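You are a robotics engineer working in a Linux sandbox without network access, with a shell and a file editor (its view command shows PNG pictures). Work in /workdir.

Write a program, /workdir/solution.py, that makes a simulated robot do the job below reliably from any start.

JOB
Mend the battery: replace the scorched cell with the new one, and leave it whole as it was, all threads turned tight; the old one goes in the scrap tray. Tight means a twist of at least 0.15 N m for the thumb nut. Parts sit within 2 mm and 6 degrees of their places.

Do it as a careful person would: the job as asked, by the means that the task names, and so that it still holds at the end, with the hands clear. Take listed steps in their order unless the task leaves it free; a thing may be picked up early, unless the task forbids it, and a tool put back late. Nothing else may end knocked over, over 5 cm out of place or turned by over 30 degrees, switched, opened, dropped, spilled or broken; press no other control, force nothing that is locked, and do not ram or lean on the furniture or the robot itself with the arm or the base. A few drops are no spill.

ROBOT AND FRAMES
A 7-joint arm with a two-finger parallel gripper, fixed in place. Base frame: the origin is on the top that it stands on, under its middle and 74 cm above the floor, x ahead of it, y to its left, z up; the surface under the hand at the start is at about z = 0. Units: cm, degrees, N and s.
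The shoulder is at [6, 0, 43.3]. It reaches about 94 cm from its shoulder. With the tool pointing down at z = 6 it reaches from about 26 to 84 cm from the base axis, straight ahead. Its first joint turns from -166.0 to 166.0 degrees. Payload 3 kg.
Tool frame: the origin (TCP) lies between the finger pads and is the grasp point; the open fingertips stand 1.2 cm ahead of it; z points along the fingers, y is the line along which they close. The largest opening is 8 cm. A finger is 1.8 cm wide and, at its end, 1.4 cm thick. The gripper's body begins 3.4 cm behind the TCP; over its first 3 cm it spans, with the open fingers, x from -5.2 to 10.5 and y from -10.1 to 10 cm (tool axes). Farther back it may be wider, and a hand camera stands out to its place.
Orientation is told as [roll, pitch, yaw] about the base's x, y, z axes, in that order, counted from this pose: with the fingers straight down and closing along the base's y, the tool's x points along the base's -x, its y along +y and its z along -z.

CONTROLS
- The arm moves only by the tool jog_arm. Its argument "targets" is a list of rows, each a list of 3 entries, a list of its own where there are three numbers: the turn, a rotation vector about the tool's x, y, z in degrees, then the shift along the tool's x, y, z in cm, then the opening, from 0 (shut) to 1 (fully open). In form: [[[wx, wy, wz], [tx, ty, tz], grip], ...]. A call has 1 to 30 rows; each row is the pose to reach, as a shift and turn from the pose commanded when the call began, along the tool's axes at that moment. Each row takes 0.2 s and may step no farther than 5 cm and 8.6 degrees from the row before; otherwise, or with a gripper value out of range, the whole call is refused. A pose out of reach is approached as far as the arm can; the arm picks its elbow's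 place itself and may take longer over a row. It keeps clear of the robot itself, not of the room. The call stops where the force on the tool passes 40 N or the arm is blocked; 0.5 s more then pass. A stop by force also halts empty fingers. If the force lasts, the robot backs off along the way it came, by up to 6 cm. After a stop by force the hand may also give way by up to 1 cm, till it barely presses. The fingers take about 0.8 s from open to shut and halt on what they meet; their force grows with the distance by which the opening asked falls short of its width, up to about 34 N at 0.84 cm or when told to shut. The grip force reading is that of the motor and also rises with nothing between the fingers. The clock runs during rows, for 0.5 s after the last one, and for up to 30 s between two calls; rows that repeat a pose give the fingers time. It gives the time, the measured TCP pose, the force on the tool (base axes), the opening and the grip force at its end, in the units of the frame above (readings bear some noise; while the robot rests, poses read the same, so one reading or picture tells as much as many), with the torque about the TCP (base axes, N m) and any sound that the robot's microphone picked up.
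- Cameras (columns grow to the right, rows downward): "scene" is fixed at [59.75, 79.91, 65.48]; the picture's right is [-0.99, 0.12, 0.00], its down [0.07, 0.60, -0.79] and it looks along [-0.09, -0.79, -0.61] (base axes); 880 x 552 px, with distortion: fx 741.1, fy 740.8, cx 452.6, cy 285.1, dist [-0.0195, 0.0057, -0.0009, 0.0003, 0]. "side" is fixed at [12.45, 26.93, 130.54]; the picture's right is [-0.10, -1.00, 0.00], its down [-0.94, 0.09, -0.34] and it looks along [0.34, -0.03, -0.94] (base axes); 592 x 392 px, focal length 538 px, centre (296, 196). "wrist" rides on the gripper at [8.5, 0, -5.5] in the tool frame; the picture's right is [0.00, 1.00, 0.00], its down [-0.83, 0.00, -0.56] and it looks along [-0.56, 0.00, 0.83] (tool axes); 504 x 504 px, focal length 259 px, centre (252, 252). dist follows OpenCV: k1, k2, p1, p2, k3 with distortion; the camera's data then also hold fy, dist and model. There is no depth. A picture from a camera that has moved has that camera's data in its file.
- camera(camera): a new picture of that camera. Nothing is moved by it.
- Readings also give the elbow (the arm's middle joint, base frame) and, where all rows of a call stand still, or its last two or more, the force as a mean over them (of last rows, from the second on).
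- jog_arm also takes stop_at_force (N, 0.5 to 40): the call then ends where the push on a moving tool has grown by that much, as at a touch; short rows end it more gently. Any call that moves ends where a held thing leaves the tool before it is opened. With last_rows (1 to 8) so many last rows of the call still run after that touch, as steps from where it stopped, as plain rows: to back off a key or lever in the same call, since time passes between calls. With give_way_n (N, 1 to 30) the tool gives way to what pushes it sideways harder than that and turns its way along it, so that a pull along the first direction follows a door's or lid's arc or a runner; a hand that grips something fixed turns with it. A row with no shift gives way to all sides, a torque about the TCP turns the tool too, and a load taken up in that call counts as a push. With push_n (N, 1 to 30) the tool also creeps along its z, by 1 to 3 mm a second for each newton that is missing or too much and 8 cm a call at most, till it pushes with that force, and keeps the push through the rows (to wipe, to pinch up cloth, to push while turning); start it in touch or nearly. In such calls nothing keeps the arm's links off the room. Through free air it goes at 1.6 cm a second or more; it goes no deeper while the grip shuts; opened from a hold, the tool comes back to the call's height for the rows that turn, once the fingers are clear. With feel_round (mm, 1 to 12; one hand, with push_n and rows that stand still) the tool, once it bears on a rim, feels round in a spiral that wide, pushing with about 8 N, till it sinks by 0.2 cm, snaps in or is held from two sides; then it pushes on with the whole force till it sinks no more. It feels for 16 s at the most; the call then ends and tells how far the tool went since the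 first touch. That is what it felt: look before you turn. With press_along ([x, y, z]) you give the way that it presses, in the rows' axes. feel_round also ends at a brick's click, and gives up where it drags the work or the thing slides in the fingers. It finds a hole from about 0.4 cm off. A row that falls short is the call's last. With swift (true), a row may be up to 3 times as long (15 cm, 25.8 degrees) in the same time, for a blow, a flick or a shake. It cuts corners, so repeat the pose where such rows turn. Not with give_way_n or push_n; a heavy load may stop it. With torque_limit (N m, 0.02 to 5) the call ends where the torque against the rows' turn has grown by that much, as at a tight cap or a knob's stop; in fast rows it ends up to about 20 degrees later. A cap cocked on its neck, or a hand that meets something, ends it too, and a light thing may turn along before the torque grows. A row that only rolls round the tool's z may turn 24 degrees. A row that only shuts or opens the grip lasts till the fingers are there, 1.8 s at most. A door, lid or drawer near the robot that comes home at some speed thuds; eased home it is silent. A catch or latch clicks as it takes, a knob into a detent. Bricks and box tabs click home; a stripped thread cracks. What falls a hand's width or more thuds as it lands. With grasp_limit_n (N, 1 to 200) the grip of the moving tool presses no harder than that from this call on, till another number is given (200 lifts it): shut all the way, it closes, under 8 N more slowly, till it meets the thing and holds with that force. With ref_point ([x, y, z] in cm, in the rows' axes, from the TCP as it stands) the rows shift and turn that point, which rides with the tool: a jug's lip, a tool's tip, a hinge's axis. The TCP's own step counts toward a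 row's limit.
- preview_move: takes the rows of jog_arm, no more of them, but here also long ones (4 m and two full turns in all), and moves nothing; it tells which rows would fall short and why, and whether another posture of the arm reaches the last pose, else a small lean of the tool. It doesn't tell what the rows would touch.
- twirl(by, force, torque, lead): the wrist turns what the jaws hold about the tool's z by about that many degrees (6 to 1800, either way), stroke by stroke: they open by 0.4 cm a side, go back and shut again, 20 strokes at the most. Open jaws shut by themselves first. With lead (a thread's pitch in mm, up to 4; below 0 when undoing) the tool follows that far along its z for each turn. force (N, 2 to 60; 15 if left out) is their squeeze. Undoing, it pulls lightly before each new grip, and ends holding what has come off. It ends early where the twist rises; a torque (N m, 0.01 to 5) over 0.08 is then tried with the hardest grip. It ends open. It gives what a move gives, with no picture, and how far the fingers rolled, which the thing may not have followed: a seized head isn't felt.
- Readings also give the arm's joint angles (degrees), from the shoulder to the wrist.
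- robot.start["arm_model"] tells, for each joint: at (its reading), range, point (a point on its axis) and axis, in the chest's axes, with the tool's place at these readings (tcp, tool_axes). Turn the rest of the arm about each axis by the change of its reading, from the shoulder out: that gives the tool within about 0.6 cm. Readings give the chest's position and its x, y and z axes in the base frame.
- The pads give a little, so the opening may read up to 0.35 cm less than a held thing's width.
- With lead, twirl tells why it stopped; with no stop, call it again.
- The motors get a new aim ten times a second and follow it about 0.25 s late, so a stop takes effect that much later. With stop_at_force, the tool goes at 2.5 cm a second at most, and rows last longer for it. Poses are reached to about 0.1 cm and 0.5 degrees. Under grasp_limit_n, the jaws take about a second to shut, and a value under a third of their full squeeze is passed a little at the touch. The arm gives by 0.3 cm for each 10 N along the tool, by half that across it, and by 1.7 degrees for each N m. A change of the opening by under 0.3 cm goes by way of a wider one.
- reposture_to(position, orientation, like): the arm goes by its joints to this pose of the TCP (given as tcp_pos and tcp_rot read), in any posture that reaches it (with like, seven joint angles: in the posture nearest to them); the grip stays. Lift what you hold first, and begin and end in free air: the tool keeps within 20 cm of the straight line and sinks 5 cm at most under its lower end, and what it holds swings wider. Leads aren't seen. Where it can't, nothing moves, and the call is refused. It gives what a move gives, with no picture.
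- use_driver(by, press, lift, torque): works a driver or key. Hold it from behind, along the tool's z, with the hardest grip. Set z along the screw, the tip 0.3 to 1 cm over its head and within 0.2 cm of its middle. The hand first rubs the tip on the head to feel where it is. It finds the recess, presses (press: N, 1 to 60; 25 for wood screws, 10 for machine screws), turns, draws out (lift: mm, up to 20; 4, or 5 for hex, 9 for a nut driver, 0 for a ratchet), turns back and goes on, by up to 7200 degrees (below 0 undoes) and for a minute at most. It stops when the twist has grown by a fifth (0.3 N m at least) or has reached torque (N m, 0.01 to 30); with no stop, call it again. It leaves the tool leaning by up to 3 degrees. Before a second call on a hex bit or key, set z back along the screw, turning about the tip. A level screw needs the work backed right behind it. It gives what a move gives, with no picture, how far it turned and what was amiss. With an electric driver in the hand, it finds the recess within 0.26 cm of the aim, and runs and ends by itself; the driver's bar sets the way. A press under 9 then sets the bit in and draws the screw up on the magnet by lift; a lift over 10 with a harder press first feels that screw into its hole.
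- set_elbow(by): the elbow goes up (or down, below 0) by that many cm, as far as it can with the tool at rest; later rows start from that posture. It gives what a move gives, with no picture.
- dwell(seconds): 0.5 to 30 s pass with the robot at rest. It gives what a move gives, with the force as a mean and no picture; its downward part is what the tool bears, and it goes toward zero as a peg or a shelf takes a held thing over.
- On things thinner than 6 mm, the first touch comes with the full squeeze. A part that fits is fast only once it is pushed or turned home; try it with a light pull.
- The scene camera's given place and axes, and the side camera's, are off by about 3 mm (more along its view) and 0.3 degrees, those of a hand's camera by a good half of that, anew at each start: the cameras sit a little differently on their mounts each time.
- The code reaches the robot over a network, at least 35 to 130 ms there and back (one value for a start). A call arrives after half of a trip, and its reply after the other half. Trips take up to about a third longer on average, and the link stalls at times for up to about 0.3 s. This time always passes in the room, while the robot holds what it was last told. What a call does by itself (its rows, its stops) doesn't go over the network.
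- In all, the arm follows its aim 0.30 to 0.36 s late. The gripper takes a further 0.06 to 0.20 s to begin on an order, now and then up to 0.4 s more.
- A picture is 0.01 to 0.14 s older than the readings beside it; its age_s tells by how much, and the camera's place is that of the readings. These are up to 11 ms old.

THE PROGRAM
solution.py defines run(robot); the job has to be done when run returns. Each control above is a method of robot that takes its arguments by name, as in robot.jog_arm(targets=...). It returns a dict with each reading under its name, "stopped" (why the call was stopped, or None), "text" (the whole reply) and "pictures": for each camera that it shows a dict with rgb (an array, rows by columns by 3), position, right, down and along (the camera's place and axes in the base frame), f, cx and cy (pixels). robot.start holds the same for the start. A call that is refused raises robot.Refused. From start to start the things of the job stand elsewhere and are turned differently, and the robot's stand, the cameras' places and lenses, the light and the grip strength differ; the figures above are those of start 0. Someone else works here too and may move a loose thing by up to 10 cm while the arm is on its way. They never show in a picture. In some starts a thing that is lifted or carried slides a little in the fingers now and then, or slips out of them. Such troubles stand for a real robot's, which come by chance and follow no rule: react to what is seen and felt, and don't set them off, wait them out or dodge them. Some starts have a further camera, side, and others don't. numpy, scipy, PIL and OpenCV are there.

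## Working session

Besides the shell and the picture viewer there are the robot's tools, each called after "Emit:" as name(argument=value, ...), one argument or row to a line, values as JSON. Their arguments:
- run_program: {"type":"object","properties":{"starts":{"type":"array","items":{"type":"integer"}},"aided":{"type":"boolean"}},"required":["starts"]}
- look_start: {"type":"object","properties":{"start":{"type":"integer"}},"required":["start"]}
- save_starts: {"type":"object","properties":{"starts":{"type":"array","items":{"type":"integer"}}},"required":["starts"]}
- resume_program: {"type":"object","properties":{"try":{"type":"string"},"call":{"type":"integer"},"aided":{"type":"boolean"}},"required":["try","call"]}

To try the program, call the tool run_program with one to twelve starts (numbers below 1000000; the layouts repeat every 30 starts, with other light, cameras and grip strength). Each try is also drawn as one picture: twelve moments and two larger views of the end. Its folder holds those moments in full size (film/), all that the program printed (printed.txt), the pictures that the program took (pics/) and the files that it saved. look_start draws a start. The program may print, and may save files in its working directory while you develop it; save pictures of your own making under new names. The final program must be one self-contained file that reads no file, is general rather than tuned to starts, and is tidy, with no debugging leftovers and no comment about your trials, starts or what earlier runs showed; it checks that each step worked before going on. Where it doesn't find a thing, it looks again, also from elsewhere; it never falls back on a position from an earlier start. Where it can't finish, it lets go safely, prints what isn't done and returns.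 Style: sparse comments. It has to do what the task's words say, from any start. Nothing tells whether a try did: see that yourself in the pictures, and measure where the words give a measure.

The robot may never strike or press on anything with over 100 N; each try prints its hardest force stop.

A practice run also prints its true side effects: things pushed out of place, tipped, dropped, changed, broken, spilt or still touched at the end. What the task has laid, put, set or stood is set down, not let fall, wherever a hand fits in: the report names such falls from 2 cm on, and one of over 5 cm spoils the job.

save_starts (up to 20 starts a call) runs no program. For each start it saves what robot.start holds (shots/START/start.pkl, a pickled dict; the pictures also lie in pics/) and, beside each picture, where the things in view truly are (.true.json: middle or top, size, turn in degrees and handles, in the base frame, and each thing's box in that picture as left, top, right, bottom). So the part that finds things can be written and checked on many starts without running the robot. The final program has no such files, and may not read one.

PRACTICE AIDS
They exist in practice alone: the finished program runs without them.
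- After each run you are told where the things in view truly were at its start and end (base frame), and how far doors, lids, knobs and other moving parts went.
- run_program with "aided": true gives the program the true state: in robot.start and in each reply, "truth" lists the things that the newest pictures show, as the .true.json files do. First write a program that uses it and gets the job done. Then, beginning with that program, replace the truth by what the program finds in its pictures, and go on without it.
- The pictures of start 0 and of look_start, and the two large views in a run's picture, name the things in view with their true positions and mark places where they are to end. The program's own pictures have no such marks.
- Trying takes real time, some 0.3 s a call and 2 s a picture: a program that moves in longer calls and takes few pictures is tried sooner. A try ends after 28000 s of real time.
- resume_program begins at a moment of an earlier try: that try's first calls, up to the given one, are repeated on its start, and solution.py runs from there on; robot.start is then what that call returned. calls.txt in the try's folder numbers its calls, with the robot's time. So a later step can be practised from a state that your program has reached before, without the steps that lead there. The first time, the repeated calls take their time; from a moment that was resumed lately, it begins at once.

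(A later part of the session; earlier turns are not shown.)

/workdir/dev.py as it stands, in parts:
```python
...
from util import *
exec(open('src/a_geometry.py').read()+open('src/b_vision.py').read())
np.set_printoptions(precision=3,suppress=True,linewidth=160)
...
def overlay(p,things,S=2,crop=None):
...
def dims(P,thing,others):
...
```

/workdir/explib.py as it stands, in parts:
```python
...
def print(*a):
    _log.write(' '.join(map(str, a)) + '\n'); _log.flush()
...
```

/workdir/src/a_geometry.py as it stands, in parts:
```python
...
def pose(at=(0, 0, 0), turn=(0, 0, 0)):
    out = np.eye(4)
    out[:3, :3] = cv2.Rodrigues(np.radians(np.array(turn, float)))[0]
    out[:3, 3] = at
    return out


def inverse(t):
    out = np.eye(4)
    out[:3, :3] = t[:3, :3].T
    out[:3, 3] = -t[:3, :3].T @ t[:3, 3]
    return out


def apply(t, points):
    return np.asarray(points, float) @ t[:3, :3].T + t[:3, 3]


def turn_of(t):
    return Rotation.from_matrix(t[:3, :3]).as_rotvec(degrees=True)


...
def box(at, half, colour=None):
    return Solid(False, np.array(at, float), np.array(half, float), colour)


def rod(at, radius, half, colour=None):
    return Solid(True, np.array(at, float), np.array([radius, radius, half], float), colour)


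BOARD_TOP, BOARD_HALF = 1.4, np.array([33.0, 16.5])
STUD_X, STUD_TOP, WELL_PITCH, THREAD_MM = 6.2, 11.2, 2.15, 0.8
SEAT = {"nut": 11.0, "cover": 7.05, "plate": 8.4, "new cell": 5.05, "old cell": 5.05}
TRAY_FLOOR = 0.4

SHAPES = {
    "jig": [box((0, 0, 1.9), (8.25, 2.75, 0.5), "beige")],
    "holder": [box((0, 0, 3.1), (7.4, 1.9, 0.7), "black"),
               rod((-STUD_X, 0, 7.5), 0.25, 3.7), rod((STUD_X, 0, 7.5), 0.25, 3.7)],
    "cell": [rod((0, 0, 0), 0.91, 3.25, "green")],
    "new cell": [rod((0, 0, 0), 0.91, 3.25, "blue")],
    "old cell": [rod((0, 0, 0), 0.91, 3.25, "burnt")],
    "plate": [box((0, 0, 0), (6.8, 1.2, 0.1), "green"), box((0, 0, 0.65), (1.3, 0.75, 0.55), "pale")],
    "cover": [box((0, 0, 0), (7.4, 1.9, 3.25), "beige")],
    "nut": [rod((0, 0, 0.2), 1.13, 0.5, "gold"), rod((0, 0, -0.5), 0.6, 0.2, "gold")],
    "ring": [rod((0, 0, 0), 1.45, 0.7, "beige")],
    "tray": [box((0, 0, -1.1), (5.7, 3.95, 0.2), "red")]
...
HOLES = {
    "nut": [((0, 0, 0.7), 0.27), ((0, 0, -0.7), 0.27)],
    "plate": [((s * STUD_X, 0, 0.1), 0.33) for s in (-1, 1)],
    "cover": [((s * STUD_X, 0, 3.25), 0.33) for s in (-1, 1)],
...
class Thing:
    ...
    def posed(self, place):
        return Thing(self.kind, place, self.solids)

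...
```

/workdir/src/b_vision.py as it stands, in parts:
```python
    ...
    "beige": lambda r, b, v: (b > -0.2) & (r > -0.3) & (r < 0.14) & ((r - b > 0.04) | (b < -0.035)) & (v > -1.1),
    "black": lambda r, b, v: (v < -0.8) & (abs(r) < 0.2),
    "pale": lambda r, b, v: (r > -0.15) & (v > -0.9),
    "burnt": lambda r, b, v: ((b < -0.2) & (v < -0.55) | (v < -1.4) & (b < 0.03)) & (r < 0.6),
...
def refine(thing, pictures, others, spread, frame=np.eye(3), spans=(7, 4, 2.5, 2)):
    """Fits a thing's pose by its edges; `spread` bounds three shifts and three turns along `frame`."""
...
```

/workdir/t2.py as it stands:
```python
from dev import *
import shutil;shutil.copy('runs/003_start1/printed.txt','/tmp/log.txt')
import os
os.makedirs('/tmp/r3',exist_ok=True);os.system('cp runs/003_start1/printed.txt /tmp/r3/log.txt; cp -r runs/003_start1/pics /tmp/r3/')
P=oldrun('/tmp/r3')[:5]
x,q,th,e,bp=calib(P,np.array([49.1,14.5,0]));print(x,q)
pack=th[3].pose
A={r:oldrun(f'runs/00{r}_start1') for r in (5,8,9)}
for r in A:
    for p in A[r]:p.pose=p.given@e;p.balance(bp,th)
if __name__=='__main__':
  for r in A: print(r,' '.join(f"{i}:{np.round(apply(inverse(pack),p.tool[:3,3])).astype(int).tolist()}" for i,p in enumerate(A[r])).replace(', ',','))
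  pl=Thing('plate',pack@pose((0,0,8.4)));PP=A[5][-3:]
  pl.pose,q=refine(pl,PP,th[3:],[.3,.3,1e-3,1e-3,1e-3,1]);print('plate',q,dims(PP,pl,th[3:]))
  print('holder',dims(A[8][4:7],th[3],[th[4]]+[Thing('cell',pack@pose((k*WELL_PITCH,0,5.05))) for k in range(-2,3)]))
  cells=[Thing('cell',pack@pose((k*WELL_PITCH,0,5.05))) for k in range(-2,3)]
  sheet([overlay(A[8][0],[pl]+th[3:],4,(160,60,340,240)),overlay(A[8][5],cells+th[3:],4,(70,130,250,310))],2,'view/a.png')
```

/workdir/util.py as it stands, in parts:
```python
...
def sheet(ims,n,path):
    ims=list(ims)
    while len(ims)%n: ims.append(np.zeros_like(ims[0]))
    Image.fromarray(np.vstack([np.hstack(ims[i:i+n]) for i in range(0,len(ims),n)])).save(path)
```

View /workdir/view/a.png

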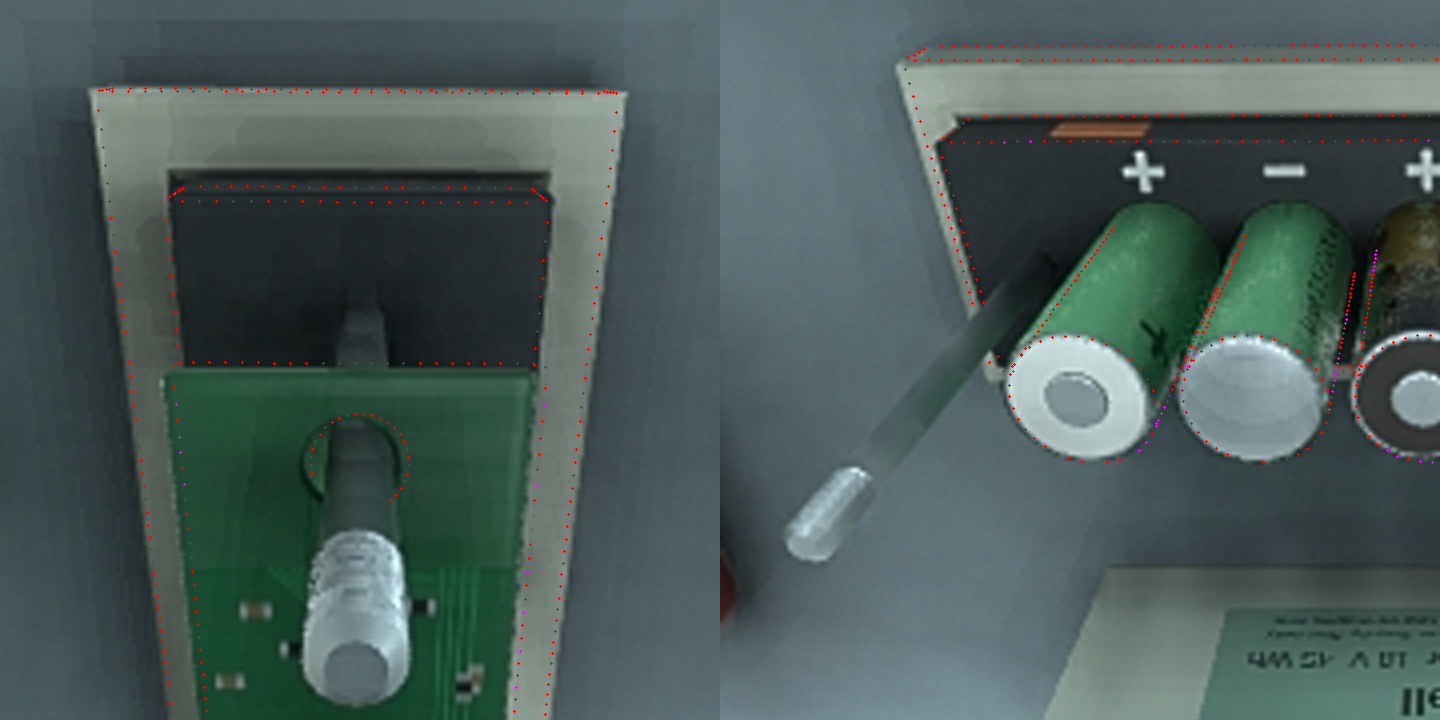

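```bash
cd /workdir; python3 - <<'E'
s=open('src/a_geometry.py').read()
a=s.index('BOARD_TOP, BOARD_HALF');b=s.index('    "ring"')
s=s[:a]+'''BOARD_TOP, BOARD_HALF = 1.4, np.array([33.0, 16.5])
STUD_X, WELL_PITCH, HOLDER_TOP = 6.22, 2.15, 3.8
TRAY_FLOOR = 1.8

SHAPES = {
    "jig": [box((0, 0, 2.02), (8.27, 2.77, 0.62), "beige")],
    "holder": [box((0, 0, 3.2), (7.42, 1.9, 0.6))] + [part for x in (-STUD_X, STUD_X) for part in (
        rod((x, 0, 7.05), 0.24, 3.25), rod((x, 0, 10.7), 0.25, 0.4, "steel"), rod((x, 0, 11.15), 0.16, 0.05, "steel"))],
    "cell": [rod((0, 0, 0), 0.91, 3.25, "green")],
    "new cell": [rod((0, 0, 0), 0.91, 3.25, "blue")],
    "old cell": [rod((0, 0, 0), 0.91, 3.25, "burnt")],
    "plate": [box((0, 0, 0), (6.83, 1.2, 0.03), "green"), box((0, 0, 0.6), (1.4, 0.8, 0.57), "pale"),
              box((0, 0, -0.08), (6.7, 1.1, 0.05))],
    "cover": [box((0, 0, 0), (7.42, 1.89, 3.25), "beige")],
    "nut": [rod((0, 0, 0.235), 1.13, 0.475, "gold"), rod((0, 0, -0.475), 0.6, 0.235, "gold")],
'''+s[b:]
s=s.replace('[((0, 0, 0.7), 0.27), ((0, 0, -0.7), 0.27)]','[((0, 0, s * 0.71), 0.27) for s in (-1, 1)]').replace('STUD_X, 0, 0.1), 0.33','STUD_X, 0, 0.03), 0.33')
open('src/a_geometry.py','w').write(s)
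s=open('src/b_vision.py').read()
s=s.replace('''    "black": lambda r, b, v: (v < -0.8) & (abs(r) < 0.2),\n''','''    "steel": lambda r, b, v: (abs(r) < 0.15) & (b > -0.02) & (v > -0.6),\n''')
open('src/b_vision.py','w').write(s)
E
cat > t3.py <<'E'
from t2 import *
def inhand(p,kind,rel):
    t=Thing(kind,p.tool@rel)
    T,q=refine(t,[p],[],[.3,.05,.3,.5,5,.7],p.tool[:3,:3]);r=inverse(p.tool)@T
    print(kind,p.file[-13:-10],r[:3,3],turn_of(r@inverse(rel)),round(q,2),'| pack frame',apply(inverse(pack),T[:3,3]));return overlay(p,[t.posed(T)],2,(125,90,380,470))
D=pose(turn=180*Y);ims=[]
for p in [A[8][i] for i in(0,1,20,21,22)]+[A[9][0]]: im=inhand(p,'plate',pose((0,0,1.5))@D)
ims.append(im)
for p in [A[5][i] for i in(10,11,12)]+[A[9][i] for i in(3,5,6,4)]: im=inhand(p,'cover',pose((0,0,2))@D)
ims.append(im)
for p in [A[8][i] for i in(15,16)]: im=inhand(p,'new cell',pose((0,0,2.95))@D)
ims.append(im)
for p in [A[8][i] for i in(9,10)]: im=inhand(p,'old cell',pose((0,0,2.95))@D)
for p in [A[5][i] for i in(0,1,6,7)]+[A[9][i] for i in(9,11,10)]: im=inhand(p,'nut',pose((0,0,.7))@D)
ims.append(im)
sheet(ims,4,'view/a.png')
for p,o in [(A[5][8],th[2:3]),(A[9][7],th[2:3]),(A[8][4],[]),(A[8][6],[]),(A[8][19],[]),(A[9][1],[])]:
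    T,q=refine(th[3],[p],o,[.1,.1,1e-3,1e-3,1e-3,.6],spans=(4,2.5,2));r=inverse(pack)@T;print('holder',r[:3,3],turn_of(r),q)
print(dims(A[8][2:4],Thing('plate',refine(Thing('plate',pack@pose((3,14.5,1.53))),A[8][2:4],[],[.3,.3,1e-3,1e-3,1e-3,2])[0]),[]))
E
python3 t3.py
```

```text
[ 0.001 -0.008 -0.027 -0.005  0.007  0.026  0.129 -0.073  0.08  -0.181  0.002  0.133  0.006  0.016 -0.021  0.007] 0.9407783417935702
plate 117 [0.044 0.019 1.485] [0.016 0.02  0.276] 0.85 | pack frame [-0.047 -0.006  8.475]
plate 119 [0.063 0.018 1.445] [ 0.043 -0.12   0.204] 0.9 | pack frame [-0.088  0.113 12.496]
plate 203 [0.103 0.01  1.557] [ 0.135 -0.913  0.033] 0.92 | pack frame [ 2.971 14.57   1.534]
plate 208 [ 0.123 -0.     1.506] [-0.057 -0.653  0.065] 0.91 | pack frame [-0.12   0.045 11.664]
plate 210 [ 0.13  -0.015  1.497] [-0.016 -0.663  0.095] 0.9 | pack frame [-0.131 -0.019  9.473]
plate 213 [0.131 0.035 1.496] [-0.028 -0.509  0.093] 0.88 | pack frame [-0.12   0.057  8.464]
cover 084 [0.014 0.035 1.989] [-0.038  0.146 -0.309] 0.93 | pack frame [-0.011  0.074  7.071]
cover 087 [0.028 0.026 2.014] [-0.013  0.259 -0.272] 0.93 | pack frame [-0.068  0.051  8.876]
cover 089 [-0.002  0.02   2.007] [-0.045  0.233 -0.258] 0.93 | pack frame [ 0.022  0.046 16.983]
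cover 225 [-0.009  0.005  2.029] [-0.16   0.081 -0.045] 0.61 | pack frame [ 0.063 -9.965  4.671]
cover 240 [0.    0.008 2.031] [-0.197  0.006 -0.041] 0.95 | pack frame [-0.029  0.008  8.599]
cover 242 [0.003 0.017 2.01 ] [-0.15   0.063  0.048] 0.94 | pack frame [-0.01   0.103  7.07 ]
cover 235 [-0.008 -0.003  2.026] [-0.179 -0.019  0.002] 0.94 | pack frame [-0.021 -0.017 14.954]
new cell 168 [-0.104  0.009  3.071] [-0.234  0.376  0.001] 0.98 | pack frame [14.098  8.474 15.489]
new cell 177 [0.046 0.019 2.886] [ 0.245 -0.913  0.004] 0.91 | pack frame [-0.055  0.013 12.104]
old cell 146 [-0.174  0.056  3.075] [ 0.03   0.868 -0.   ] 0.61 | pack frame [ 0.122  0.119 15.305]
old cell 150 [-0.053  0.012  2.978] [-0.243 -0.083 -0.001] 0.84 | pack frame [-21.37   -4.951   5.002]
nut 045 [0.286 0.043 0.534] [ 0.067  1.911 -0.002] 0.92 | pack frame [-3.263 10.009 14.448]
nut 049 [0.297 0.028 0.514] [ 0.063  2.205 -0.002] 0.98 | pack frame [-3.125  9.944  6.327]
nut 067 [ 0.153 -0.019  0.684] [-0.066  0.664  0.001] 0.95 | pack frame [ 6.301  0.186 12.167]
nut 071 [0.201 0.003 0.711] [-0.044  0.795  0.001] 0.94 | pack frame [ 2.84  10.046 14.35 ]
nut 254 [ 0.093 -0.038  0.619] [-0.041  0.815  0.001] 0.91 | pack frame [-2.932 10.074  2.25 ]
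nut 260 [0.187 0.036 0.592] [ 0.035  1.135 -0.001] 0.96 | pack frame [-6.448  0.063 11.629]
nut 258 [0.151 0.048 0.589] [ 0.045  1.61  -0.001] 0.95 | pack frame [-6.404  0.052 12.392]
holder [-0.041  0.051 -0.   ] [-0.    -0.     0.111] 0.7875
holder [-0.048  0.038 -0.   ] [-0.    0.    0.06] 0.725
holder [-0.008  0.002 -0.   ] [ 0.     0.    -0.112] 0.8170731707317073
holder [-0.031  0.035 -0.   ] [-0.     0.    -0.268] 0.810126582278481
holder [-0.039  0.025 -0.   ] [-0.    -0.    -0.057] 0.8227848101265823
holder [-0.045  0.013 -0.   ] [-0.    -0.    -0.119] 0.7974683544303798
[ 6.794  1.197  0.139 -0.033 -0.004 -0.012  1.398  0.804  0.488 -0.078  0.013  0.791]
```

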